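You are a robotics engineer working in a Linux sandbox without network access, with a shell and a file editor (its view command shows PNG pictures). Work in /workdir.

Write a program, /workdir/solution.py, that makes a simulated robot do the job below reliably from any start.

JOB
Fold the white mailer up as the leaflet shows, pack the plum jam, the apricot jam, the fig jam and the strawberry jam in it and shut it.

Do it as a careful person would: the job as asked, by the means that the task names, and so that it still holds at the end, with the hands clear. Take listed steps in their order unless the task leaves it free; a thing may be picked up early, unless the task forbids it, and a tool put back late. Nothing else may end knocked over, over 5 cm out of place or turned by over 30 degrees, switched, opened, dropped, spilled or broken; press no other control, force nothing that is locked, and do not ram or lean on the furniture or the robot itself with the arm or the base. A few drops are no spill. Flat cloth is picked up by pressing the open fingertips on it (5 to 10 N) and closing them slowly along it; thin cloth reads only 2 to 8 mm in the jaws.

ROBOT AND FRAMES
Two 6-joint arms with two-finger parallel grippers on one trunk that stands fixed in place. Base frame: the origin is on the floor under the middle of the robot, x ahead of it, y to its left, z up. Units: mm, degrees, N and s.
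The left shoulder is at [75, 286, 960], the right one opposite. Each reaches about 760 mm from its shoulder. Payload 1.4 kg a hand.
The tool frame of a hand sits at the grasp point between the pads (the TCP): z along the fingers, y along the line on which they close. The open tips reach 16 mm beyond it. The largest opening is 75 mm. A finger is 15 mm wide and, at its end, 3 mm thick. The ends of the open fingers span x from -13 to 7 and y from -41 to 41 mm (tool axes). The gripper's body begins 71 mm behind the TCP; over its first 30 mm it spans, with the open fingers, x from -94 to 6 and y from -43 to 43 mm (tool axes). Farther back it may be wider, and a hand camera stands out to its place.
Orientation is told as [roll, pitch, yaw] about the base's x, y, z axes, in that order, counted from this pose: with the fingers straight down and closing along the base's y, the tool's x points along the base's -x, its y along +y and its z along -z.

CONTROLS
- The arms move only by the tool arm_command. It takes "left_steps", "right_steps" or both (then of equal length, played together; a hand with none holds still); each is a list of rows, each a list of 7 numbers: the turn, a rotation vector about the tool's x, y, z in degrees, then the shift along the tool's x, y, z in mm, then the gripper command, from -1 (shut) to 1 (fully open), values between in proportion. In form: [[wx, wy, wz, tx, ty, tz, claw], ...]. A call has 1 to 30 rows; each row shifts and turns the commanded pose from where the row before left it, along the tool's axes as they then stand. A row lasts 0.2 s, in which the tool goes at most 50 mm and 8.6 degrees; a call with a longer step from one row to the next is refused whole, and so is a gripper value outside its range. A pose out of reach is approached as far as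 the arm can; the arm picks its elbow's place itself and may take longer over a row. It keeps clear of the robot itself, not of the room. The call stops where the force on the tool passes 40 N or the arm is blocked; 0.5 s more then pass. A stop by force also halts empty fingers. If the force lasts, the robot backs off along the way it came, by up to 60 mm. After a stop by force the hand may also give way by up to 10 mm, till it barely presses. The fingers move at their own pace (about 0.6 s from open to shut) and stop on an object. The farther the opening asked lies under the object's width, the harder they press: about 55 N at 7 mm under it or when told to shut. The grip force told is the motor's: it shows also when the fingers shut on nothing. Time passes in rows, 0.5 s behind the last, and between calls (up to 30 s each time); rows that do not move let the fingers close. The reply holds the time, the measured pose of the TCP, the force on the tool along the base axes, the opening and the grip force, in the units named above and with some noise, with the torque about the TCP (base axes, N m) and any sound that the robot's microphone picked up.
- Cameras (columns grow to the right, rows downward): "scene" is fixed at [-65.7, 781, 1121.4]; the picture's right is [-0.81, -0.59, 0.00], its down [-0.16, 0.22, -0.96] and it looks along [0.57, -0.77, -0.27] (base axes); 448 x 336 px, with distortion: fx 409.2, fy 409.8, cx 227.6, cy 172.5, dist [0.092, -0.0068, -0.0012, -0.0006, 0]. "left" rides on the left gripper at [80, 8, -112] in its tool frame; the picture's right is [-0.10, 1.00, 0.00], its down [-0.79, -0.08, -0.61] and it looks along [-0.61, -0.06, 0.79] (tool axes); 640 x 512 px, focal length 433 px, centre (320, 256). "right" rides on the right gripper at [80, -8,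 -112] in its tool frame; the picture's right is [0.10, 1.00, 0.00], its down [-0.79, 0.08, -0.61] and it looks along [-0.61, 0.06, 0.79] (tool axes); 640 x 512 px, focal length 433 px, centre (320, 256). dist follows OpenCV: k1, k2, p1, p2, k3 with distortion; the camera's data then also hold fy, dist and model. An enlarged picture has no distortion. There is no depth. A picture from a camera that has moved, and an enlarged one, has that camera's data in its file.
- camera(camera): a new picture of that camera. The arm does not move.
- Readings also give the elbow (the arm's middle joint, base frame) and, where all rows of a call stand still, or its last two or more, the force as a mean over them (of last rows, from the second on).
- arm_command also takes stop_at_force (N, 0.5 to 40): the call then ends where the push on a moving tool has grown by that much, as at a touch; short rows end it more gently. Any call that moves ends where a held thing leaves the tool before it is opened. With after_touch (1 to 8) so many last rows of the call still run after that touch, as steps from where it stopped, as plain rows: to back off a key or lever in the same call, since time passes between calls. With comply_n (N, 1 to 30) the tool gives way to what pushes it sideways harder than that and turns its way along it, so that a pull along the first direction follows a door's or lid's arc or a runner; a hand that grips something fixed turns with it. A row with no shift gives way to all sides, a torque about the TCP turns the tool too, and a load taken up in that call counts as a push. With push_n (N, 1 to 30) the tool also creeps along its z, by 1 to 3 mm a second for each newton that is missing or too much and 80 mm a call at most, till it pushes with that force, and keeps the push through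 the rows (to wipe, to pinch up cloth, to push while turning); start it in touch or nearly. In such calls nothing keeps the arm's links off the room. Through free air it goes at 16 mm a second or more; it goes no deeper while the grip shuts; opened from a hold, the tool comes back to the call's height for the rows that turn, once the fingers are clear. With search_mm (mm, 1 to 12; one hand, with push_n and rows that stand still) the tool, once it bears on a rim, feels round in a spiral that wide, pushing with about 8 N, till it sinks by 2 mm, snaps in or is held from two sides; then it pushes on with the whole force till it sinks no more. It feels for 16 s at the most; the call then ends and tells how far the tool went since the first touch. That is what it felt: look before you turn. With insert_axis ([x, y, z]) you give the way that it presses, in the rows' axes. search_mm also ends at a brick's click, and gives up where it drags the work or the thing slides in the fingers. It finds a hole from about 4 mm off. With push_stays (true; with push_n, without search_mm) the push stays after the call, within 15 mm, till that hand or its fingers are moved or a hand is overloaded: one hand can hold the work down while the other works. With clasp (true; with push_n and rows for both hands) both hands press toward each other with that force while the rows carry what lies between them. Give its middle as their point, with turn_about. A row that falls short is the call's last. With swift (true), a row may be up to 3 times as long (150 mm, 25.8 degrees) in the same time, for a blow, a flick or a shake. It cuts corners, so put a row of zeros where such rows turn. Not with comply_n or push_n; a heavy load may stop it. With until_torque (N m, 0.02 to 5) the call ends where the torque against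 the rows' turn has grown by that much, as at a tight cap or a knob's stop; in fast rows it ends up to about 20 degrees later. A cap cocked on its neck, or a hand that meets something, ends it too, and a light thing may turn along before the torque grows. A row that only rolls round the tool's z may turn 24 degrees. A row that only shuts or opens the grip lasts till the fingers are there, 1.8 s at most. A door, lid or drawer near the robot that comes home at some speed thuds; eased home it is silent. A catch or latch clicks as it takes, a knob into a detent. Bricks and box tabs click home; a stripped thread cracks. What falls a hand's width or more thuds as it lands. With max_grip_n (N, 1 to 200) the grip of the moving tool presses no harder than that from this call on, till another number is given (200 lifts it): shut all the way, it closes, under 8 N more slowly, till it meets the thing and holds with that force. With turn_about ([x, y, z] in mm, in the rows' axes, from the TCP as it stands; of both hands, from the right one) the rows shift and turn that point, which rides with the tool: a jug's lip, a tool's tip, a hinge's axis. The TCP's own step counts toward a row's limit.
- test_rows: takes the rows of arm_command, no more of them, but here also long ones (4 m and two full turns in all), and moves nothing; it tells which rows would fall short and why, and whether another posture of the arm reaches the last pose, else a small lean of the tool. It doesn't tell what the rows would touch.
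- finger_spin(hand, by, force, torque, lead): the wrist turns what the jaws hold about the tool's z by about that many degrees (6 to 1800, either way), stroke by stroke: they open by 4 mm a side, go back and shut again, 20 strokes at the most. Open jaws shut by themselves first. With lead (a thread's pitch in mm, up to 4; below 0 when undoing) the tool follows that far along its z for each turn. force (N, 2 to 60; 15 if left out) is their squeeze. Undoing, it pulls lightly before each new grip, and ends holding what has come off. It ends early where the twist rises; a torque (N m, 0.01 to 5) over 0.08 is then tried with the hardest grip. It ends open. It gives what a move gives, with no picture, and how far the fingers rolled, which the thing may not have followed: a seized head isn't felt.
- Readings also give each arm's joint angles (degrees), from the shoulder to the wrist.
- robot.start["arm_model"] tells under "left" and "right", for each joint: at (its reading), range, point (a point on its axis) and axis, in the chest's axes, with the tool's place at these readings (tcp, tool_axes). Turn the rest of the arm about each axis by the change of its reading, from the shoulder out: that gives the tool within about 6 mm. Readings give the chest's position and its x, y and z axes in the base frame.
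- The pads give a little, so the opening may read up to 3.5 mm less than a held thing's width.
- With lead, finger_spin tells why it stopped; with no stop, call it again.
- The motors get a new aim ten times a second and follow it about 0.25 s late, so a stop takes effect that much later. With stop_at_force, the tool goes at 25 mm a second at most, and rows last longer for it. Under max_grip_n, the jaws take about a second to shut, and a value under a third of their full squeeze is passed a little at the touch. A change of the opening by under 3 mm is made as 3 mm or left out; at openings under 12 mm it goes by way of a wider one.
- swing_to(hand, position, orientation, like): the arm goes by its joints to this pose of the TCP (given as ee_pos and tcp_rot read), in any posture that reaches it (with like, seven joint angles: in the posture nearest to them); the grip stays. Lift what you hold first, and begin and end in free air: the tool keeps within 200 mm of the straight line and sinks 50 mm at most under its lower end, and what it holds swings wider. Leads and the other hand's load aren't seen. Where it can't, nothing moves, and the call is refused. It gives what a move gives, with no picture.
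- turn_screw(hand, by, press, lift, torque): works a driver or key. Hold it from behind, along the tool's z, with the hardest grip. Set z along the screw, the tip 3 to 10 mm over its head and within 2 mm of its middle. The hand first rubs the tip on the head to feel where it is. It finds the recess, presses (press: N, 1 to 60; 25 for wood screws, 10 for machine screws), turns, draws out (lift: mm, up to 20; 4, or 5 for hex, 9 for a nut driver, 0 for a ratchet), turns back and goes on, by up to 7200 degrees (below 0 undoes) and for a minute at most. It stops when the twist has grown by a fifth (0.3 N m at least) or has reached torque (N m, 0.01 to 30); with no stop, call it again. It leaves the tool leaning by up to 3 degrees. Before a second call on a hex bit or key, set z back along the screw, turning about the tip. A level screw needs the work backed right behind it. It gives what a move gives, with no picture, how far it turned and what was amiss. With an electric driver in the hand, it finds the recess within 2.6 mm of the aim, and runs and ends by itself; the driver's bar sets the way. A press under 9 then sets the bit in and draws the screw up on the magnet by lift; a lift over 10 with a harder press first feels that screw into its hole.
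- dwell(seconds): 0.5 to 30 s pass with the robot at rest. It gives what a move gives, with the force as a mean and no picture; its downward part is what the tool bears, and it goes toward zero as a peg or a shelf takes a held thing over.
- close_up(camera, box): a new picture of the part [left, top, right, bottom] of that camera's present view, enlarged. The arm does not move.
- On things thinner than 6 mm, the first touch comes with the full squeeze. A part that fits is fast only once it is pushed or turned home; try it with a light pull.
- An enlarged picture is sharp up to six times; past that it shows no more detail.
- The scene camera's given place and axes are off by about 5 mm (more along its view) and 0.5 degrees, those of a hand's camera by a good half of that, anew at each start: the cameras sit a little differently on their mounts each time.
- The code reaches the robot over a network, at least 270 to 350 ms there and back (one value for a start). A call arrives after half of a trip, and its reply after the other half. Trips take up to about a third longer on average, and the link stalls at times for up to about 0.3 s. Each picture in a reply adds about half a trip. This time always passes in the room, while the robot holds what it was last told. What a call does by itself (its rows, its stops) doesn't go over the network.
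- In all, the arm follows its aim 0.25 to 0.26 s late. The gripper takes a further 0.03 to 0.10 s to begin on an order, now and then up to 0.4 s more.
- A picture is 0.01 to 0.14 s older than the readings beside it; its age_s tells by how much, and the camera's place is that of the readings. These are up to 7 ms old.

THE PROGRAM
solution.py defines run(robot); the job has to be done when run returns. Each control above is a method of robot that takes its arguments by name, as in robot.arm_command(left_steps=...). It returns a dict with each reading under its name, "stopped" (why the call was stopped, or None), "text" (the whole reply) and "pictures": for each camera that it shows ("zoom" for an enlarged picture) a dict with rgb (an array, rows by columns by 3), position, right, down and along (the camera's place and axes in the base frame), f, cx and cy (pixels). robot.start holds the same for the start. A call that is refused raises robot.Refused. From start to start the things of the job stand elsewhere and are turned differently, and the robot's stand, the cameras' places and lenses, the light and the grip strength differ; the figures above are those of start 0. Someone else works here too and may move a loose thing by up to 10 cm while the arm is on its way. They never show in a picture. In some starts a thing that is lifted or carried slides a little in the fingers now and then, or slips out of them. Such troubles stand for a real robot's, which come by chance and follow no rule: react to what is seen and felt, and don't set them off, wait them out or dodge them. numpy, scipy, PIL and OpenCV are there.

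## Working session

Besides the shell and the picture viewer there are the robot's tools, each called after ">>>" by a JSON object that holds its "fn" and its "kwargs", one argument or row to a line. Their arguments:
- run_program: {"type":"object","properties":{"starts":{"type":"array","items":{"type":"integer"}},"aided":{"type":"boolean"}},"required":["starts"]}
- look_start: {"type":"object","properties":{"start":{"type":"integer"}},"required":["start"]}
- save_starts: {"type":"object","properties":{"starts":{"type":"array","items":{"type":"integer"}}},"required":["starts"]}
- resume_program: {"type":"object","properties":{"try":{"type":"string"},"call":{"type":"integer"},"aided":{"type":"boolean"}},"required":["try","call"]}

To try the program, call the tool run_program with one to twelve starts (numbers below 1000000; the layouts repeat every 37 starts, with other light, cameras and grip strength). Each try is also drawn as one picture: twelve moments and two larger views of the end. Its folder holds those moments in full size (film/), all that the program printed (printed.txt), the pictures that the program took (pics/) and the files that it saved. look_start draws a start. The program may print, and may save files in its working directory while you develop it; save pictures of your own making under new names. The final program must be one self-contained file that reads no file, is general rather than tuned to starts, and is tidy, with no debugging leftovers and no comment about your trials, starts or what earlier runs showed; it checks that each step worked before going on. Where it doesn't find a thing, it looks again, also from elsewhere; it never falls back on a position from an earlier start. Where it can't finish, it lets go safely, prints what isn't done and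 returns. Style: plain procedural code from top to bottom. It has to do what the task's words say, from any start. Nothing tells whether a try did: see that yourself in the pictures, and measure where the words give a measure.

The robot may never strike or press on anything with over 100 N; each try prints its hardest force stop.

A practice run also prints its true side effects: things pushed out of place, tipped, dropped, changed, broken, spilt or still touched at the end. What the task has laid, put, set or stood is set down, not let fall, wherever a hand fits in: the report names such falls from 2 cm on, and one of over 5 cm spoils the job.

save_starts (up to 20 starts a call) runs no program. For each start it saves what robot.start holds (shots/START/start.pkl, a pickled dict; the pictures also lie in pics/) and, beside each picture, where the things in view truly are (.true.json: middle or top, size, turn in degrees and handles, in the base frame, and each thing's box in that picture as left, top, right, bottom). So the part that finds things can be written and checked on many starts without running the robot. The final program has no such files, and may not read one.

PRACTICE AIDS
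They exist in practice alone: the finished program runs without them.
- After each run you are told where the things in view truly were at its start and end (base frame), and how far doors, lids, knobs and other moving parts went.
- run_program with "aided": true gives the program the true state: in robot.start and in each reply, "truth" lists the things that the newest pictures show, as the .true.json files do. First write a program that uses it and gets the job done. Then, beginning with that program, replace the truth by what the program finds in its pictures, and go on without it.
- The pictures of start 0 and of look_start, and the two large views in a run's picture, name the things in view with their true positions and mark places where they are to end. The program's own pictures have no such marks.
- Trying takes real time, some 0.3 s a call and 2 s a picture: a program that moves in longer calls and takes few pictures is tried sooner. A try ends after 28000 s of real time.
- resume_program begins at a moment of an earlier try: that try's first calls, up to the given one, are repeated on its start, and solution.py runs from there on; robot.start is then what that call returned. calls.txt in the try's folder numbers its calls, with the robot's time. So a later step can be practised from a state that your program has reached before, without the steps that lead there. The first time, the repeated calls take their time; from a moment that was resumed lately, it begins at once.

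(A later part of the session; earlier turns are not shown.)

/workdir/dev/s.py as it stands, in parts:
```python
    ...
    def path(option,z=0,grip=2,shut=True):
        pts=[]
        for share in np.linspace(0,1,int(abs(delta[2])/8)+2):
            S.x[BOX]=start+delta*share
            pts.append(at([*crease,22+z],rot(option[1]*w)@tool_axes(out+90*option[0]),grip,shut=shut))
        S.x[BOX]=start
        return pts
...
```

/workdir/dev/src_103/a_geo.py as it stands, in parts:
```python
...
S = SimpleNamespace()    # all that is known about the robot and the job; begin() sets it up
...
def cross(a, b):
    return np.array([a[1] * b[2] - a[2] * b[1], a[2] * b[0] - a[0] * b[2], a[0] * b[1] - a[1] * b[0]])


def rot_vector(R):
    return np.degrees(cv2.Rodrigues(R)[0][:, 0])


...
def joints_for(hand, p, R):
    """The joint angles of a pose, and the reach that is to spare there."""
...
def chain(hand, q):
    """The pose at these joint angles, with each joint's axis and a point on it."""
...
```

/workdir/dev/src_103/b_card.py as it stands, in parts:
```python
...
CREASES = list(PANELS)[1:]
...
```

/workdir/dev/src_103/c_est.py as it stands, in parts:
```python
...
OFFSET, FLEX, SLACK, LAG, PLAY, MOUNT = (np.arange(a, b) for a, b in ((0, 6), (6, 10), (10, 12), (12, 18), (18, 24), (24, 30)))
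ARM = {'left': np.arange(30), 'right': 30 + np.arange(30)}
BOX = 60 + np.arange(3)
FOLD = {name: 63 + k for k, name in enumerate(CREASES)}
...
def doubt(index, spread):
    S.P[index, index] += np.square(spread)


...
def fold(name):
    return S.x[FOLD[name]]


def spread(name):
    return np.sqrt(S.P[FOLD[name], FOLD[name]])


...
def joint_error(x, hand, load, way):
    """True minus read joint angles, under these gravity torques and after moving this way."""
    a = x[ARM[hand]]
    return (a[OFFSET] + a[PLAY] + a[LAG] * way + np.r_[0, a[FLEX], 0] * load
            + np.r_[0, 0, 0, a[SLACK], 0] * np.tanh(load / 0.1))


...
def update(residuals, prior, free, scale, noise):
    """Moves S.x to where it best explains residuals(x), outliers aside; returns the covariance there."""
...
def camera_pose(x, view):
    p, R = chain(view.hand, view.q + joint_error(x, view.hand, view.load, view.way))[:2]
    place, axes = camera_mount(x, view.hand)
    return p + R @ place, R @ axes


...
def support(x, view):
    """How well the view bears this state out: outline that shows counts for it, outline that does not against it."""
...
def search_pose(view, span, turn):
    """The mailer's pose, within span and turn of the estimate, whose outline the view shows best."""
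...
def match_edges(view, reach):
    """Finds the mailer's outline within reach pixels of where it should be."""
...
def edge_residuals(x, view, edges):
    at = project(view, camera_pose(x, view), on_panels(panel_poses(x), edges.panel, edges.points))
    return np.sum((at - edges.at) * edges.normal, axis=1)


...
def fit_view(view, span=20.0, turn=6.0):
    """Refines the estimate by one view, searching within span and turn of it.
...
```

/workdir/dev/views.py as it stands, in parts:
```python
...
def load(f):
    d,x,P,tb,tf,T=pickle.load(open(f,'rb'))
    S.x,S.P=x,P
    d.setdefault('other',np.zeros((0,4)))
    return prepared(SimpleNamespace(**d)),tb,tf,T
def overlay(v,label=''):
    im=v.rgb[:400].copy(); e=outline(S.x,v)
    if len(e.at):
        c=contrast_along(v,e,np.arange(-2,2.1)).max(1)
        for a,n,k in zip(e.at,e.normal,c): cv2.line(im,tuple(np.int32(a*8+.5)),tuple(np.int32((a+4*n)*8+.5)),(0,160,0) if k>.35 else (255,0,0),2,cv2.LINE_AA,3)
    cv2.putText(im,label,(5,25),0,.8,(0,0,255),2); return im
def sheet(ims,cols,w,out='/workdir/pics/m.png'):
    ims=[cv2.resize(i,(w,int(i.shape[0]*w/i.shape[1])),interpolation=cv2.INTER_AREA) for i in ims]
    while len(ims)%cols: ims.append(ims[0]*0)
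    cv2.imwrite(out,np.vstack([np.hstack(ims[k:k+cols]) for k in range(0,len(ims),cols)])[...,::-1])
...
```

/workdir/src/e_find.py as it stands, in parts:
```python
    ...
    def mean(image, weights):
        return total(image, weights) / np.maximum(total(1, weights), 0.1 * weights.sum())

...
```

View /workdir/pics/m.png

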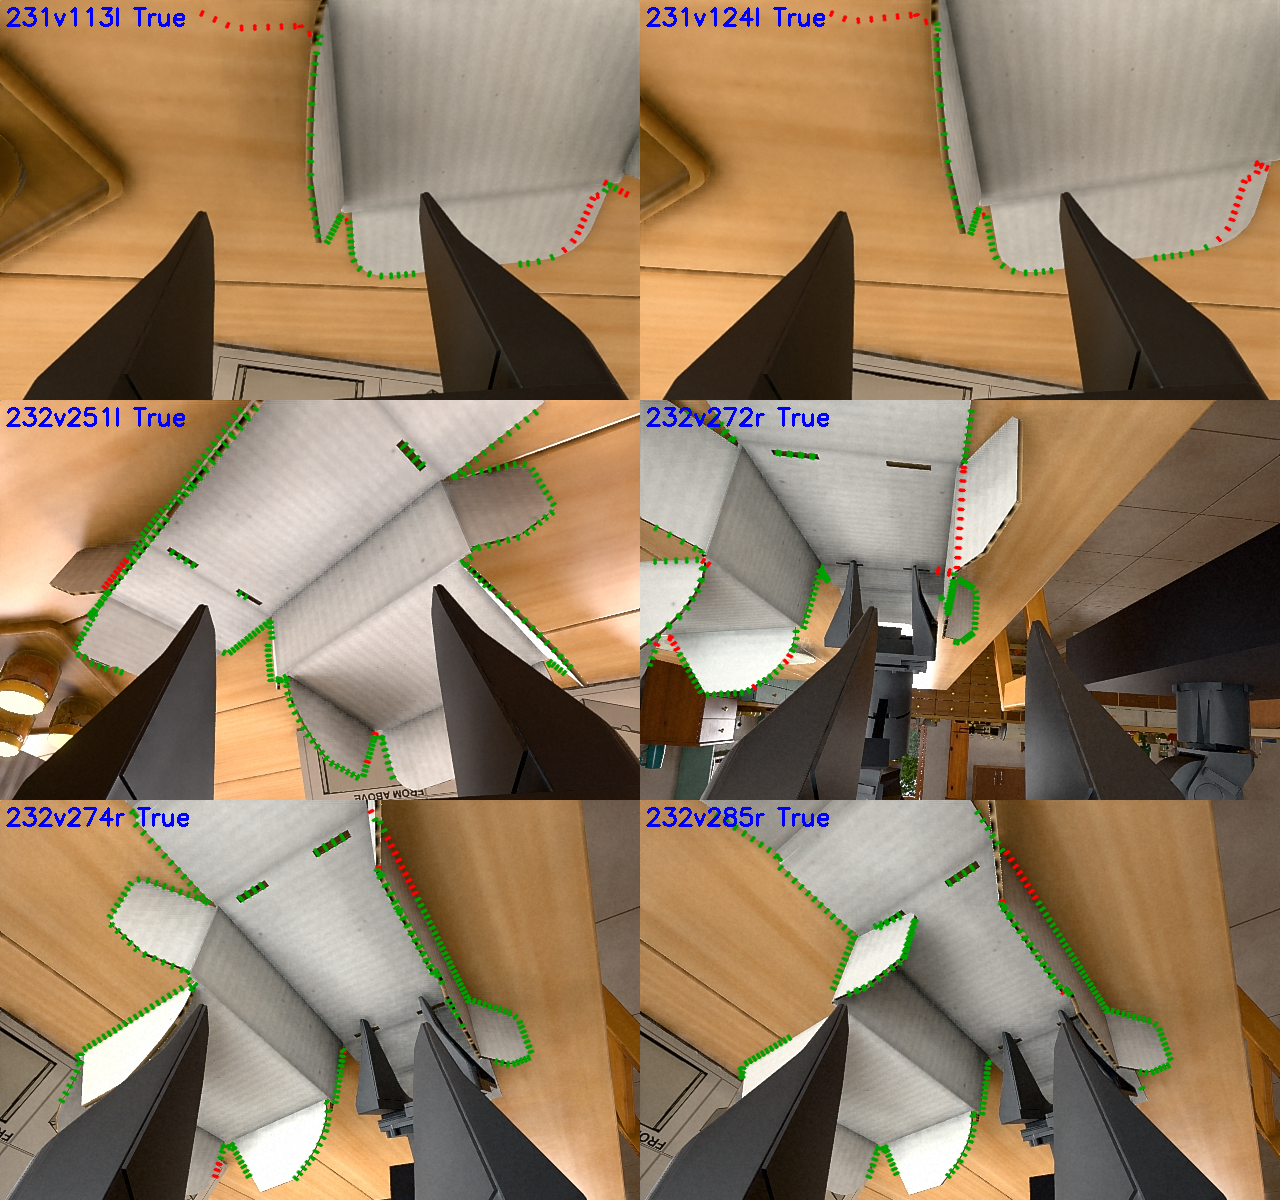

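```bash
cd /workdir && python3 - <<'EOF'
import re,glob,collections
big=[];n=0;jumps=[];fails=[]
for f in sorted(glob.glob('runs/*/log.txt')):
    b=int(f[5:8])
    if b<79: continue
    for l in open(f):
        if not l.startswith('  fit'): continue
        n+=1
        for m in re.finditer(r'(\w+)=(-?\d+)~(\d+)/(-?\d+)(\??)(WRONG)?',l):
            if m[6] and abs(int(m[2])-int(m[4]))>14: big.append((f[5:-8],l.split()[1],m[0]))
        sh=eval(re.search(r'\[[^\]]*\]',l)[0])
        mv=[float(x) for x in re.search(r'moved \[([^\]]*)\]',l)[1].split()]
        if 'FAILED' in l: fails.append((f[5:-8],l.split()[1],sh))
        elif sh[0]<0.4: jumps.append((f[5:-8],l.split()[1],sh,mv))
print(n,len(big),len(jumps),len(fails))
seen=set()
for b in big:
    k=(b[0],b[2].split('=')[0])
    if k not in seen: print(*b); seen.add(k)
print('--- jumps')
for j in jumps: print(*j)
print('--- fails',collections.Counter(f[0] for f in fails))
EOF
```

```text
5699 194 44 367
079_start1 213 back=83~3/30WRONG
079_start1 213 lid=-77~3/-11WRONG
079_start12 349 tL=37~2/70WRONG
079_start68 187 front=91~2/76WRONG
081_start38 485 lid=69~1/36WRONG
081_start42 468 tuck=67~2/82WRONG
081_start42 468 wL=90~2/55WRONG
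081_start49 489 lid=76~1/36WRONG
081_start56 496 tuck=67~2/84WRONG
081_start63 460 tuck=67~2/84WRONG
081_start90 557 tuck=63~1/79WRONG
081_start95 564 lid=77~1/10WRONG
085_start55 498 lid=84~1/40WRONG
086_start55 547 lid=132~1/92WRONG
086_start55 547 tuck=72~2/88WRONG
089_start111 479 tuck=68~2/88WRONG
089_start113 484 tuck=65~2/88WRONG
089_start114 512 tuck=69~2/88WRONG
089_start115 456 tuck=66~2/88WRONG
089_start120 561 tuck=72~2/88WRONG
089_start122 457 tuck=77~2/61WRONG
089_start122 462 lid=86~1/36WRONG
089_start125 464 tuck=67~2/88WRONG
089_start138 227 front=89~2/71WRONG
089_start145 461 tuck=62~2/88WRONG
093_start148 481 tuck=64~2/88WRONG
093_start153 525 tuck=63~2/88WRONG
093_start153 527 lid=47~1/92WRONG
093_start156 497 tuck=73~2/88WRONG
093_start156 499 lid=45~1/91WRONG
093_start157 330 tR=57~4/32WRONG
093_start157 330 iR=48~4/72WRONG
093_start157 531 tuck=72~2/88WRONG
093_start159 217 front=90~2/75WRONG
093_start159 512 tuck=73~1/58WRONG
093_start167 463 tuck=69~2/88WRONG
093_start169 414 wL=70~2/88WRONG
093_start169 562 tuck=68~2/88WRONG
093_start174 478 tuck=69~2/92WRONG
095_start174 488 tuck=68~2/94WRONG
101_start149 643 tuck=65~2/88WRONG
102_start190 488 tuck=63~2/88WRONG
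102_start194 492 tuck=65~2/88WRONG
102_start196 464 tuck=70~2/88WRONG
102_start204 468 tuck=66~2/88WRONG
102_start205 486 tuck=69~2/88WRONG
102_start206 124 wR=98~2/81WRONG
102_start206 346 wL=70~2/90WRONG
102_start206 501 tuck=67~2/88WRONG
102_start211 499 tuck=68~2/88WRONG
102_start212 223 front=89~2/72WRONG
102_start212 223 feR=-37~2/-17WRONG
102_start212 497 tuck=72~2/88WRONG
102_start216 479 tuck=66~2/88WRONG
104_start227 455 tuck=71~2/88WRONG
104_start227 457 lid=44~0/92WRONG
104_start232 253 feR=1~1/-34WRONG
104_start232 539 tuck=67~2/88WRONG
--- jumps
079_start1 221 [0.18, 0.15, 0.65] [19.0, 11.0, 1.0]
079_start1 228 [0.13, 0.14, 0.66] [18.0, 11.0, 1.0]
079_start1 251 [0.16, 0.14, 0.66] [18.0, 10.0, 2.0]
079_start1 266 [0.14, 0.15, 0.65] [18.0, 10.0, 1.0]
079_start12 498 [0.08, 0.11, 0.65] [200.0, -14.0, 1.0]
079_start12 512 [0.13, 0.55, 0.57] [38.0, -9.0, -1.0]
079_start19 3 [0.21, 1.0] [8.0, 9.0, -6.0]
079_start19 5 [0.17, 0.92] [67.0, 53.0, -0.0]
079_start26 5 [0.16, 0.12, 0.16, 0.89] [187.0, 57.0, -6.0]
079_start26 68 [0.12, 0.11, 0.74] [71.0, 96.0, 1.0]
079_start26 177 [0.11, 0.11, 0.68] [55.0, 93.0, 0.0]
079_start26 205 [0.08, 0.11, 0.8] [57.0, 92.0, 0.0]
079_start26 285 [0.1, 0.12, 0.74] [18.0, 116.0, -1.0]
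079_start26 300 [0.11, 0.12, 0.62] [15.0, 112.0, -1.0]
079_start26 315 [0.11, 0.1, 0.8] [18.0, 116.0, -1.0]
079_start26 330 [0.12, 0.12, 0.63] [15.0, 112.0, -1.0]
079_start26 345 [0.11, 0.1, 0.68] [17.0, 114.0, -1.0]
079_start53 437 [0.15, 0.77] [62.0, 14.0, -1.0]
079_start58 5 [0.2, 0.2, 0.74] [-97.0, -89.0, -7.0]
079_start58 184 [0.12, 0.2, 0.61] [59.0, -46.0, -0.0]
079_start83 243 [0.38, 0.41, 0.59] [-1.0, 1.0, 1.0]
079_start87 49 [0.08, 0.14, 0.92] [-28.0, -57.0, -0.0]
081_start38 450 [0.11, 0.71] [60.0, 17.0, 0.0]
081_start38 465 [0.12, 0.65] [52.0, 4.0, -0.0]
081_start42 468 [0.35, 0.66] [42.0, 22.0, -1.0]
081_start42 479 [0.19, 0.78] [32.0, 8.0, -1.0]
081_start42 490 [0.24, 0.63] [34.0, 6.0, -2.0]
081_start49 133 [0.37, 0.76] [-2.0, -2.0, 0.0]
081_start49 469 [0.16, 0.72] [56.0, 17.0, -0.0]
081_start55 468 [0.13, 0.78] [55.0, 17.0, 1.0]
081_start56 27 [0.14, 0.98] [-15.0, -8.0, -17.0]
081_start56 479 [0.13, 0.8] [62.0, 17.0, -0.0]
081_start56 496 [0.1, 0.63] [70.0, -2.0, 0.0]
081_start56 498 [0.0, 0.68] [-15.0, 34.0, -0.0]
081_start63 462 [0.19, 0.67] [65.0, 18.0, 1.0]
081_start90 557 [0.19, 0.75] [68.0, 17.0, -0.0]
081_start95 544 [0.15, 0.75] [58.0, 13.0, -0.0]
081_start95 559 [0.14, 0.78] [58.0, 3.0, 0.0]
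093_start167 27 [0.1, 0.93] [-17.0, -12.0, -16.0]
102_start204 27 [0.09, 0.97] [-20.0, -14.0, -15.0]
104_start231 113 [0.23, 0.6, 0.57] [-33.0, 6.0, -3.0]
104_start231 115 [0.17, 0.91] [33.0, -14.0, 0.0]
104_start231 124 [0.16, 0.58, 0.58] [-38.0, -6.0, -1.0]
104_start231 126 [0.0, 0.7] [58.0, -20.0, 1.0]
--- fails Counter({'079_start58': 182, '079_start26': 130, '081_start81': 19, '079_start12': 13, '079_start19': 6, '079_start1': 3, '081_start63': 2, '089_start120': 2, '079_start68': 1, '081_start46': 1, '081_start90': 1, '089_start111': 1, '093_start155': 1, '093_start157': 1, '102_start194': 1, '102_start205': 1, '102_start216': 1, '104_start232': 1})
```

```bash
cd /workdir && cat > /tmp/dbg.py <<'EOF'
import sys; sys.path.insert(0,'/workdir/dev')
from views import *
import views
np.set_printoptions(precision=1,suppress=True,linewidth=200)
ims=[]
for f in sys.argv[1:]:
    v,tb,tf,T=load(f); S.locked=set()
    doubt(BOX,(4,4,1.5))
    print(f,S.x[BOX],np.sqrt(np.diag(S.P))[BOX],tb,{k:(round(fold(k)),round(spread(k))) for k in CREASES if abs(fold(k))>3 or spread(k)>3})
    ims.append(overlay(v,'prior'))
    x,P=S.x.copy(),S.P.copy()
    p=search_pose(v,20,6); print('pose',p); S.x[BOX]=p; ims.append(overlay(v,'search'))
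    S.x=x.copy(); r=fit_view(v); print(r,S.x[BOX],{k:(round(fold(k)),round(spread(k))) for k in CREASES if abs(fold(k))>3 or spread(k)>3}); ims.append(overlay(v,'fit'))
sheet(ims,3,520)
EOF
python3 /tmp/dbg.py runs/104_start231/v{113,124}.pkl
```

```text
runs/104_start231/v113.pkl [337.8 186.4  13.4] [4.6 4.9 1.6] [346. 189.  12.] {('wing', 1): (90, 2), ('wing', -1): (77, 30)}
pose [358.5 186.4  13.4]
0.23333333333333334 [343.3 190.5  12. ] {('wing', 1): (90, 2), ('wing', -1): (74, 1)}
runs/104_start231/v124.pkl [334.7 194.1  13.4] [4.5 4.8 1.6] [341. 194.  17.] {('wing', 1): (90, 1), ('wing', -1): (92, 30)}
pose [342.7 206.4  10.4]
0.16071428571428573 [335.4 197.9  12.1] {('wing', 1): (90, 1), ('wing', -1): (92, 30)}
```

View /workdir/pics/m.png

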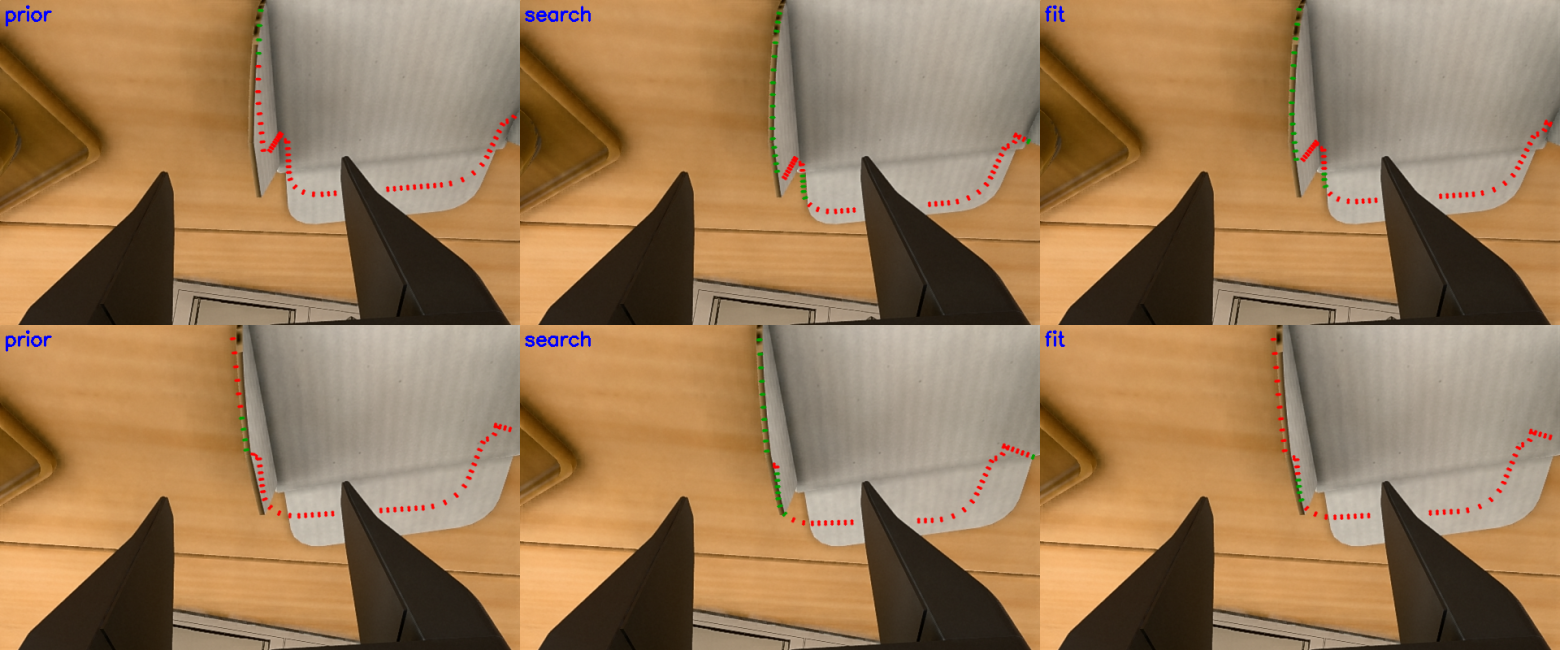

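```bash
cd /workdir && awk '/^== 106/{p=1} /^== 136/{p=0} p' runs/104_start231/log.txt | cut -c1-200; cat > /tmp/dbg2.py <<'EOF'
import sys; sys.path.insert(0,'/workdir/dev')
from views import *
np.set_printoptions(precision=1,suppress=True,linewidth=200)
for f in sys.argv[1:]:
    v,tb,tf,T=load(f)
    print(f[-8:],'q',v.q,'way',v.way,'load',v.load.round(2).tolist(),'err',joint_error(S.x,v.hand,v.load,v.way),chain(v.hand,v.q)[0], {k:round(a) for k,a in tf.items() if abs(a)>1})
EOF
python3 /tmp/dbg2.py runs/104_start231/v{092,099,101,106,108,113,115,118,120,124,126,129}.pkl
```

```text
== 106 t282 fold_flap l 13 [1, 10] wR [334. 193.  13.]
  . 107  l [186. -91.  73.] F [-0. -0.  1.] g 75.0 0 wL=90 wR=27 B[348. 186.  11.]
  fit 108 l [0.97]  moved [-3.  6. -1.] off [-10.   0.   2.]
  . 110  l [179. -65.  11.] F [ 1. -5. 16.] g 36.1 0 wL=90 wR=105 B[345. 189.  12.]
  . 111  l [181. -56.   0.] F [-1. -3. 15.] g 5.3 0 wL=90 wR=140 B[345. 189.  12.]
  . 112  l [184. -91.  88.] F [-3.  1. -0.] g 74.8 0 wL=90 wR=75 B[346. 189.  12.]
  fit 113 l [0.23, 0.6, 0.57]  moved [-33.   6.  -3.] off [22. -5.  3.] wR=77~1/75
== 113 t306 drag [350 195  12] [368. 184.  15.]
  . 114  l [185.  78.  86.] F [ 2. -1.  0.] g 44.4 0 wL=90 wR=75 B[346. 189.  12.]
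  fit 115 l [0.17, 0.91]  moved [ 33. -14.   0.] off [-14.   3.   2.]
   !! UPSET 115 the mailer has been moved in ['raise_flap', 'until', 'stroke', 'placed_for', 'drag', 'approach']
== 115 t312 recover [332. 192.  14.]
  . 116  l [215.  66.  86.] F [ 4. -1. -1.] g 60.3 0 wL=90 wR=75 B[346. 189.  12.]
  fit 118 l [0.93]  moved [ 6. -4. -1.] off [-21.   6.   1.]
== 118 t320 press_flap l 13 [1, 5] wR [325. 195.  13.]
  . 119  l [185. -57.  85.] F [-3.  2. -0.] g 75.0 0 wL=90 wR=75 B[346. 189.  12.]
  fit 120 l [0.97]  moved [-9.  3.  0.] off [-11.   5.   1.]
  . 121  l [184. -58.  -0.] F [-1.  1. 13.] g 75.0 0 wL=90 wR=59 B[340. 193.  16.]
  . 122  l [180. -29.   1.] F [ 0.  0. 19.] g 19.3 5 wL=90 wR=149 B[340. 192.  16.]
  . 123  l [198. -70.  88.] F [-4.  2. -1.] g 74.8 0 wL=90 wR=83 B[341. 194.  17.]
  fit 124 l [0.16, 0.58, 0.58]  moved [-38.  -6.  -1.] off [25. -1.  2.] wR=86~1/83
== 124 t340 drag [370 200   8] [366. 193.  19.]
  . 125  l [187.  80.  87.] F [ 3. -1. -0.] g 43.7 0 wL=90 wR=83 B[341. 194.  17.]
  fit 126 l [0.0, 0.7]  moved [ 58. -20.   1.] off [-39.   5.   0.]
   !! UPSET 126 the mailer has been moved in ['raise_flap', 'until', 'stroke', 'placed_for', 'drag', 'approach']
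== 126 t346 recover [302. 199.  17.]
  fit 129 l [0.89]  moved [-17.   6.  -0.] off [-21.   5.   1.]
== 129 t355 drag [370 200   8] [320. 199.  18.]
  . 130  l [188.  79.  86.] F [-3.  1. -0.] g 43.7 0 wL=90 wR=83 B[341. 194.  17.]
  fit 131 l [1.0]  moved [-3. -1.  1.] off [-17.   5.   2.]
  . 132  l [186.  79.  21.] F [0. 0. 1.] g 43.7 0 wL=90 wR=83 B[341. 194.  17.]
  . 133  l [184.  79.  17.] F [-1.  0. -0.] g 2.3 50 wL=90 wR=83 B[341. 195.  17.]
  . 134  l [240.  27.  23.] F [-3.  1. -1.] g 2.3 31 wL=89 wR=83 B[389. 191.   7.] tilt1 z775.0
  . 135  l [185.  75.  84.] F [-1.  1. -1.] g 43.2 0 wL=89 wR=83 B[389. 191.   6.]
  fit 136 l [0.94]  moved [-5.  1. -0.] off [-14.   8.   2.]
v092.pkl q [ 23.3  57.5  46.3  57.9 106.6  31.7] way [ 1.  1. -1.  1.  1.  1.] load [0.0, 11.43, 5.09, 0.39, -0.12, 0.0] err [-1.8  0.2  1.2  4.1 -0.9 -1.1] [561.4 112.1 862.1] {('wing', 1): 95}
v099.pkl q [ 22.7  55.2  49.   53.3 102.   33.5] way [ 1.  1. -1.  1.  1. -1.] load [0.0, 11.34, 5.18, 0.48, -0.09, -0.0] err [-1.8  0.2  1.2  4.2 -0.9 -1.2] [569.5  98.4 871.9] {('wing', 1): 95, ('wing', -1): 27}
v101.pkl q [-0.7 49.  58.  62.6 92.2 13.8] way [-1. -1.  1.  1. -1. -1.] load [0.0, 10.58, 4.92, 0.23, -0.02, -0.0] err [-1.4  0.1  1.1  4.1 -0.8 -1.2] [532.3 301.3 874.9] {('wing', 1): 95, ('wing', -1): 27}
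v106.pkl q [-0.1 45.4 63.3 60.7 91.7 11.2] way [ 0.6 -1.  -1.   1.  -1.  -1. ] load [0.0, 10.26, 4.91, 0.23, -0.01, 0.0] err [-1.6  0.2  1.1  4.1 -0.7 -1.2] [521.  297.5 879.2] {('wing', 1): 90, ('wing', -1): 27}
v108.pkl q [19.4 60.6 38.6 67.5 96.8 31. ] way [ 1.  1. -1.  1.  1.  1.] load [0.0, 11.52, 4.98, 0.29, -0.05, -0.0] err [-1.7  0.2  1.1  4.1 -0.7 -1.1] [549.9 124.  865.8] {('wing', 1): 90, ('wing', -1): 27}
v113.pkl q [19.5 62.4 31.7 72.1 96.1 31.9] way [ 1.  1. -1.  1.  1.  1.] load [0.0, 11.59, 4.93, 0.3, -0.05, 0.0] err [-1.7  0.2  1.1  4.1 -0.8 -1.1] [552.  119.7 881.3] {('wing', 1): 90, ('wing', -1): 75}
v115.pkl q [-0.2 52.6 50.3 65.5 92.2 14.8] way [-1. -1.  1. -1. -1. -1.] load [0.0, 10.92, 4.95, 0.25, -0.02, 0.0] err [-1.4  0.5  1.2  4.  -0.9 -1.2] [548.4 296.6 879.8] {('wing', 1): 90, ('wing', -1): 75}
v118.pkl q [ 19.6 -13.9 124.8  48.5  91.    1.8] way [ 1. -1.  1. -1. -1. -1.] load [0.0, 3.31, 5.11, 0.44, -0.01, 0.0] err [-1.7  0.4  1.1  4.1 -0.9 -1.2] [296.3 217.3 944.3] {('wing', 1): 90, ('wing', -1): 75}
v120.pkl q [14.4 56.1 44.5 69.5 93.3 27.1] way [-1.  1. -1.  1.  1.  1.] load [0.0, 11.14, 4.91, 0.22, -0.03, -0.0] err [-1.5  0.1  1.3  3.9 -0.9 -1.1] [535.6 166.9 876.9] {('wing', 1): 90, ('wing', -1): 75}
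v124.pkl q [15.2 63.2 30.3 73.6 93.2 27.6] way [ 1.  1. -1.  1.  1.  1.] load [0.0, 11.61, 4.91, 0.28, -0.02, 0.0] err [-1.8  0.1  1.2  4.  -0.8 -1.1] [558.7 153.1 880.3] {('wing', 1): 90, ('wing', -1): 83}
v126.pkl q [-2.3 42.2 68.5 52.  94.1 16.1] way [-1. -1.  1. -1.  1. -1.] load [0.0, 10.09, 5.04, 0.37, -0.03, 0.0] err [-1.4  0.3  1.3  4.  -0.9 -1.2] [538.5 318.8 882.2] {('wing', 1): 90, ('wing', -1): 83}
v129.pkl q [ 19.9 -21.4 129.8  51.1  91.2   1.5] way [ 1. -1.  1. -1. -1. -1.] load [0.0, 2.38, 5.13, 0.44, -0.01, -0.0] err [-1.8  0.3  1.3  4.  -0.9 -1.2] [265.9 227.7 945.1] {('wing', 1): 90, ('wing', -1): 83}
```

```bash
cd /workdir && ls runs/104_start231/pics | grep left.json | sed -n 20,36p | tr '\n' ' '; cat > /tmp/dbg3.py <<'EOF'
import sys,json; sys.path.insert(0,'/workdir/dev')
from views import *
from PIL import Image
np.set_printoptions(precision=2,suppress=True,linewidth=200)
js=sorted(glob.glob('/workdir/runs/104_start231/pics/*_left.json'))
for n in (108,113,115,120,124):
    v,tb,tf,T=load(f'/workdir/runs/104_start231/v{n:03d}.pkl')
    for j in js:
        im=np.array(Image.open(j[:-4]+'png').convert('RGB'))
        if im.shape==v.rgb.shape and np.abs(im[::16,::16].astype(int)-v.rgb[::16,::16]).mean()<.5:
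            d=json.load(open(j)); x0=S.x*0; c=camera_pose(x0,v)
            print(n,j[-14:],d,'\n   mine',c[0],c[1][:,2])
    print('  ',[(k,t['centre'],t.get('tilt'),t.get('now')) for k,t in T.items() if 'lid' in k or 'tuck' in k or k=='white mailer'])
cp=pickle.load(open('/workdir/runs/104_start231/cp_113.pkl','rb'))[0]; print(cp['reading']['text'])
EOF
python3 /tmp/dbg3.py
```

```text
110_left.json 115_left.json 117_left.json 126_left.json 128_left.json 134_left.json 136_left.json 142_left.json 144_left.json 148_left.json 150_left.json 155_left.json 157_left.json 161_left.json 163_left.json 168_left.json 171_left.json 108 /136_left.json {'position': [444.0, 113.2, 953.0], 'right': [-0.12, 0.9927, 0.0048], 'down': [0.6013, 0.0689, 0.7961], 'along': [0.79, 0.0984, -0.6052], 'f': 432.6, 'cx': 320.0, 'cy': 256.0, 'age_s': 0.11} 
   mine [444.29 111.02 952.75] [ 0.79  0.1  -0.61]
   [('white mailer', [348.0, 186.0, 772.0], 0, None), ('white mailer lid', [521.0, 219.0, 772.0], None, -0.4), ('white mailer left lid wing', [507.0, 295.0, 795.0], None, 89.5), ('white mailer tuck flap', [603.0, 234.0, 772.0], None, 0.6), ('white mailer right lid wing', [540.0, 123.0, 782.0], None, 26.9)]
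113 /142_left.json {'position': [445.6, 109.3, 968.9], 'right': [-0.1312, 0.9913, -0.0111], 'down': [0.5989, 0.0882, 0.796], 'along': [0.7899, 0.0977, -0.6053], 'f': 432.6, 'cx': 320.0, 'cy': 256.0, 'age_s': 0.123} 
   mine [446.16 107.15 968.04] [ 0.79  0.09 -0.6 ]
   [('white mailer', [346.0, 189.0, 772.0], 0, None), ('white mailer lid', [518.0, 226.0, 771.0], None, 0.1), ('white mailer left lid wing', [503.0, 301.0, 795.0], None, 89.5), ('white mailer tuck flap', [600.0, 243.0, 772.0], None, 0.6), ('white mailer right lid wing', [536.0, 145.0, 794.0], None, 75.1)]
115 /144_left.json {'position': [448.6, 281.2, 972.6], 'right': [-0.1697, 0.9855, 0.0046], 'down': [0.639, 0.1065, 0.7618], 'along': [0.7502, 0.1322, -0.6478], 'f': 432.6, 'cx': 320.0, 'cy': 256.0, 'age_s': 0.115} 
   mine [448.53 279.23 972.58] [ 0.75  0.13 -0.65]
   [('white mailer', [346.0, 189.0, 772.0], 0, None), ('white mailer lid', [518.0, 226.0, 771.0], None, 0.1), ('white mailer left lid wing', [503.0, 301.0, 795.0], None, 89.5), ('white mailer tuck flap', [600.0, 243.0, 772.0], None, 0.6), ('white mailer right lid wing', [536.0, 145.0, 794.0], None, 75.1)]
120 /150_left.json {'position': [437.5, 156.9, 972.3], 'right': [-0.1304, 0.9914, -0.0115], 'down': [0.6594, 0.0954, 0.7457], 'along': [0.7404, 0.0897, -0.6661], 'f': 432.6, 'cx': 320.0, 'cy': 256.0, 'age_s': 0.111} 
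   mine [437.09 155.23 971.99] [ 0.74  0.09 -0.67]
   [('white mailer', [346.0, 189.0, 772.0], 0, None), ('white mailer lid', [518.0, 226.0, 771.0], None, 0.1), ('white mailer left lid wing', [503.0, 301.0, 795.0], None, 89.5), ('white mailer tuck flap', [600.0, 243.0, 772.0], None, 0.6), ('white mailer right lid wing', [536.0, 145.0, 794.0], None, 75.1)]
124 /155_left.json {'position': [455.9, 145.4, 970.9], 'right': [-0.1254, 0.9915, -0.0345], 'down': [0.6198, 0.1055, 0.7776], 'along': [0.7747, 0.0761, -0.6277], 'f': 432.6, 'cx': 320.0, 'cy': 256.0, 'age_s': 0.096} 
   mine [455.44 143.52 970.46] [ 0.77  0.07 -0.63]
   [('white mailer', [341.0, 194.0, 772.0], 0, None), ('white mailer lid', [510.0, 244.0, 772.0], None, 0.0), ('white mailer left lid wing', [488.0, 318.0, 795.0], None, 89.5), ('white mailer tuck flap', [590.0, 268.0, 772.0], None, 0.6), ('white mailer right lid wing', [533.0, 168.0, 795.0], None, 82.9)]
clock: 306.3
left_ee_pos: [552.0, 119.7, 881.3]
left_tcp_rot: [-2.3, -14.9, 13.4]
left_contact_force: [-3.2, 0.7, -0.5]
left_mean force: [-2.24, 0.95, -0.12]
left_ft_torque: [-0.01, -0.03, -0.02]
left_finger_gap: 74.8
left_finger_force: 0.0
left_joint angles: [19.5, 62.2, 0.0, 31.9, 72.0, 96.1, 31.9]
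left_elbow: [298.9, 215.0, 1083.0]
right_ee_pos: [292.1, -479.0, 980.5]
right_tcp_rot: [-0.4, -2.5, -10.2]
right_contact_force: [0.4, 0.1, 0.3]
right_mean force: [-0.19, -0.24, 0.31]
right_ft_torque: [0.03, 0.02, -0.03]
right_finger_gap: 75.0
right_finger_force: 0.0
right_joint angles: [-34.5, 11.0, 0.0, 92.1, 74.5, 89.3, -24.3]
right_elbow: [118.0, -340.0, 1218.9]
left joints allow a turn about the tool's z of: [20.0, -80.0]
chest position: [-0.0, -0.1, 960.1]
chest axes: [[1.0, 0.0, 0.0], [0.0, 1.0, 0.0], [0.0, 0.0, 1.0]]
```

```bash
cd /workdir && cat > /tmp/dbg4.py <<'EOF'
import sys,json; sys.path.insert(0,'/workdir/dev')
from views import *
import views
from scipy.optimize import minimize
np.set_printoptions(precision=1,suppress=True,linewidth=200)
ims=[]
cp0=views.camera_pose
for n in (108,113,124):
    v,tb,tf,T=load(f'/workdir/runs/104_start231/v{n:03d}.pkl')
    for k,a in tf.items(): S.x[FOLD[k]]=a
    ims.append(overlay(v,f'{n} prior'))
    best=None
    x0=S.x.copy()
    # free camera: use mount with wide prior
    res=[]
    for dx in (-20,0,20):
      for dz in (-20,0,20):
        S.x=x0.copy(); S.P=np.zeros_like(S.P); m=ARM['left'][MOUNT]; S.P[m,m]=np.square([30,30,30,5,5,5]); S.x[m[0]]+=dx; S.x[m[2]]+=dz
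        prior=(S.x.copy(),S.P.copy())
        for reach in (40,30,24,18,14,10,6,3):
            e=match_edges(v,reach)
            if e is None: break
            update(lambda x: edge_residuals(x,v,e),prior,m,max(reach/3,1.2),max(reach/2,2.5))
        res.append((support(S.x,v),S.x.copy()))
    s,S.x=max(res,key=lambda r:r[0])
    c0,c1=camera_pose(x0,v),camera_pose(S.x,v)
    print(n,round(s),'shift',c1[0]-c0[0],'turn',rot_vector(c1[1]@c0[1].T))
    ims.append(overlay(v,f'{n} free'))
sheet(ims,2,640)
EOF
python3 /tmp/dbg4.py
```

```text
108 39 shift [-10.4   7.1  -3. ] turn [-0.3 -1.3 -0.8]
113 38 shift [-14.7  -3.8 -15.1] turn [ 1.5  1.2 -0.5]
124 33 shift [-15.  -12.3 -19.3] turn [ 1.7  0.6 -4.6]
```

View /workdir/pics/m.png

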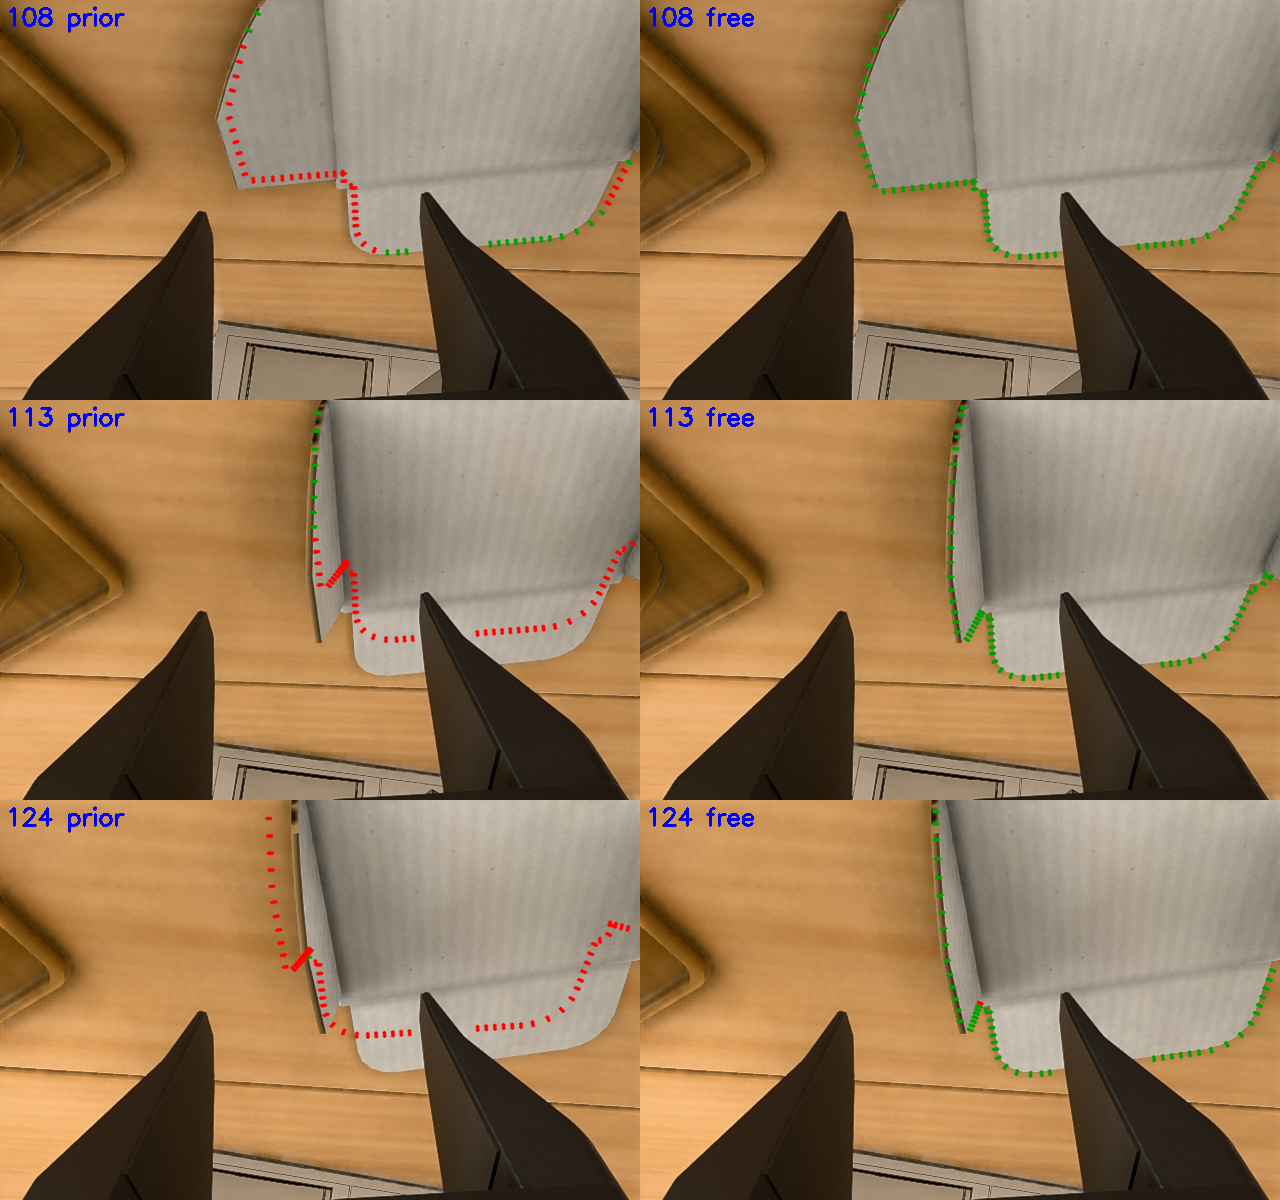

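```bash
cd /workdir && cat > dev/index.py <<'EOF'
import re,glob,pickle,os,numpy as np
out=pickle.load(open('/workdir/dev/index.pkl','rb')) if os.path.exists('/workdir/dev/index.pkl') else {}
for f in sorted(glob.glob('/workdir/runs/*/log.txt')):
    b=int(f.split('/')[3][:3])
    if b<81: continue
    d=os.path.dirname(f); last=''
    for l in open(f):
        if l.startswith('=='): last=(l.split()+[''])[3]
        if not l.startswith('  fit'): continue
        n=int(l.split()[1]); p=f'{d}/v{n:03d}.pkl'
        if p in out or not os.path.exists(p): continue
        v,x,P,tb,tf,T=pickle.load(open(p,'rb'))
        out[p]=dict(hand=v['hand'],q=v['q'],way=v['way'],line=l,step=last,sh=eval(re.search(r'\[[^\]]*\]',l)[0]),mv=np.array([float(x) for x in re.search(r'moved \[([^\]]*)\]',l)[1].split()]))
pickle.dump(out,open('/workdir/dev/index.pkl','wb')); print(len(out))
EOF
time python3 dev/index.py; python3 - <<'EOF'
import pickle,numpy as np,json,glob
np.set_printoptions(precision=1,suppress=True,linewidth=200)
I=pickle.load(open('/workdir/dev/index.pkl','rb'))
R=[(p,d) for p,d in I.items() if int(p[-7:-4])>55]
for lo,hi in ((0,28),(28,32),(32,36),(36,40),(40,46),(46,55),(55,70),(70,180)):
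    s=[d for p,d in R if lo<=d['q'][2]<hi]
    if s: print(lo,hi,len(s),'z moved pct',np.percentile([d['mv'][2] for d in s],[0,5,50,95,100]),'share<.45',sum(d['sh'][0]<.45 for d in s))
for p,d in R:
    if d['q'][2]<35: print(p[14:],d['hand'],d['q'],d['sh'],d['mv'],d['step'])
exec(open('/workdir/src/a_geo.py').read())
for j in sorted(glob.glob('/workdir/runs/103_start231/pics/*_left.json'))[-10:]:
    d=json.load(open(j)); A=np.column_stack([d['right'],d['down'],d['along']])
    along=np.array([-0.6095,-0.0597,0.7906]); right=np.array([-0.0975,0.9952,0]); M=np.column_stack([right,np.cross(along,right),along])
    Rr=A@M.T; p=np.array(d['position'])-Rr@[80,8,-112]; print(j[-13:],p,joints_for('left',p,Rr)[0],d.get('age_s'))
EOF
```

```text
4520
0 28 4 z moved pct [0. 0. 0. 0. 0.] share<.45 3
28 32 14 z moved pct [-6. -4. -2.  0.  0.] share<.45 4
32 36 25 z moved pct [-2. -2.  0.  1.  2.] share<.45 1
36 40 68 z moved pct [-2.  -1.6  0.   1.   4. ] share<.45 0
40 46 250 z moved pct [-4. -2.  0.  2.  3.] share<.45 2
46 55 377 z moved pct [-4. -2.  0.  2.  4.] share<.45 2
55 70 632 z moved pct [-3. -2.  0.  2.  5.] share<.45 2
70 180 2359 z moved pct [-3. -2.  0.  1.  4.] share<.45 46
081_start42/v112.pkl left [16.5 61.  34.6 73.1 95.2 22.6] [0.98] [-1. -6.  0.] fold_flap
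081_start46/v116.pkl left [19.1 65.6 23.5 72.5 94.7 30.6] [0.0, 0.0, 0.36] [0. 0. 0.] fold_flap
081_start55/v101.pkl left [19.6 64.  29.4 75.9 95.9 27.1] [0.98] [-4.  3. -2.] fold_flap
081_start63/v136.pkl left [20.  62.6 30.6 76.  95.5 28. ] [0.9] [ 0.  5. -1.] fold_flap
081_start81/v289.pkl right [51.3 53.3 34.3 80.  88.7  1. ] [0.24, 0.15, 0.23] [0. 0. 0.] recover
089_start111/v119.pkl left [18.6 63.8 28.7 74.7 94.9 31. ] [0.18, 0.49, 0.54] [0. 0. 0.] fold_flap
089_start114/v096.pkl left [15.9 61.7 33.  68.2 95.2 20.1] [0.73] [-1.  1. -0.] press_flap
089_start114/v390.pkl right [52.  55.6 30.3 78.3 91.7  0.6] [0.89] [ 0. -4. -2.] latch
089_start115/v436.pkl right [ 63.1  59.8  34.9  35.8 110.5  -4.3] [0.82] [-2. -1. -2.] square_wing
089_start120/v127.pkl left [19.4 63.5 29.1 72.8 95.8 31.1] [0.0, 0.41, 0.4] [0. 0. 0.] fold_flap
089_start125/v111.pkl left [17.7 60.9 34.5 76.4 93.6 30.5] [0.96] [ 0. -5.  1.] fold_flap
089_start131/v068.pkl left [-4.8 62.3 34.1 56.7 87.2 -6.8] [0.98] [-1.  5. -1.] fold_flap
089_start142/v104.pkl left [ 0.5 61.7 32.8 78.  98.1 52. ] [0.92] [-1.  9. -1.] fold_flap
093_start148/v127.pkl left [19.3 63.  30.6 74.4 94.9 31.3] [0.98] [-12.   9.  -6.] fold_flap
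093_start149/v114.pkl left [19.2 62.3 32.5 77.  96.  29.3] [0.96] [-3. -6.  0.] fold_flap
093_start151/v092.pkl left [16.8 62.  32.1 68.8 95.7 21.3] [0.96] [ 1. -1. -0.] press_flap
093_start153/v079.pkl left [-7.8 64.4 30.1 58.5 89.1 -4.6] [0.92] [  1. -13.  -0.] fold_flap
093_start153/v109.pkl left [16.5 61.9 33.2 73.7 94.9 22. ] [0.98] [-2. -6. -0.] fold_flap
093_start157/v122.pkl left [19.5 64.5 26.9 72.6 96.  32.2] [0.0, 0.32, 0.29] [0. 0. 0.] fold_flap
093_start167/v270.pkl right [54.8 53.9 32.3 73.1 89.9  2.3] [0.81] [-2. -6. -2.] fold_ear
093_start169/v347.pkl right [53.8 55.1 31.5 81.2 90.3 -1.5] [0.85] [ 0. -4. -2.] fold_ear
093_start174/v134.pkl left [20.  61.5 32.9 74.6 95.4 28.1] [0.96] [-3. -6. -0.] fold_flap
102_start185/v109.pkl left [19.1 62.5 31.5 73.7 94.8 30.7] [1.0] [-7. 17. -3.] fold_flap
102_start194/v115.pkl left [19.4 68.  19.7 72.4 96.  31.4] [0.0, 0.29, 0.39] [0. 0. 0.] fold_flap
102_start204/v085.pkl left [13.6 60.9 34.4 70.7 97.8 26.4] [0.8] [ 2. -0. -0.] press_flap
102_start206/v402.pkl right [49.4 55.2 31.4 80.4 89.5 -1. ] [0.75] [-2. -2. -2.] latch
102_start211/v144.pkl left [19.7 65.  26.5 77.9 95.3 27.7] [0.98] [-3. -6.  0.] fold_flap
102_start216/v226.pkl left [ 3.6 59.8 32.9 74.5 91.3  5.5] [0.99] [-6. -2.  0.] hold_down
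102_start216/v272.pkl right [52.8 52.9 34.9 77.8 89.7  0.5] [0.91] [-0. -3. -1.] fold_ear
102_start216/v360.pkl right [53.3 54.8 31.5 79.1 89.7  0.9] [0.86] [ 0.  2. -2.] latch
104_start227/v102.pkl left [15.8 62.  32.7 73.9 95.1 21.5] [0.96] [ -3. -13.   0.] fold_flap
104_start231/v113.pkl left [19.5 62.4 31.7 72.1 96.1 31.9] [0.23, 0.6, 0.57] [-33.   6.  -3.] fold_flap
104_start231/v124.pkl left [15.2 63.2 30.3 73.6 93.2 27.6] [0.16, 0.58, 0.58] [-38.  -6.  -1.] press_flap
104_start232/v274.pkl right [54.7 55.  31.  76.9 91.  -3.1] [0.88] [-2. -2. -0.] fold_ear
087_left.json [615.4 487.1 875.5] [-18.7  52.7  56.5  35.   89.5  -1.5] 0.107
089_left.json [621.  467.1 871.9] [-16.9  53.   56.6  34.9  88.8  -0.5] 0.093
097_left.json [613.9 469.5 891.6] [-16.3  51.3  55.1  38.7  92.4  -1. ] 0.119
100_left.json [622.2 446.2 885.7] [-14.2  51.3  56.6  36.7  91.7   1.3] 0.104
106_left.json [534.4 294.2 887.6] [ 2.1 25.9 98.4 20.6 97.1 11.9] 0.095
108_left.json [536.2 279.  878.6] [ 2.4 44.5 65.2 55.3 92.9 12.8] 0.123
113_left.json [316.8 217.9 946.7] [ 17.9  -9.3 120.7  48.3  90.5   1.1] 0.097
116_left.json [535.6 279.1 878.5] [ 2.3 44.2 65.7 55.  92.7 13. ] 0.108
121_left.json [317.  220.6 947.7] [ 17.3  -9.5 120.6  48.5  90.5   0.8] 0.097
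123_left.json [535.2 282.7 880.7] [ 1.8 44.2 65.2 55.7 92.6 12.7] 0.112
real	0m11.006s
user	0m1.890s
sys	0m3.276s
```

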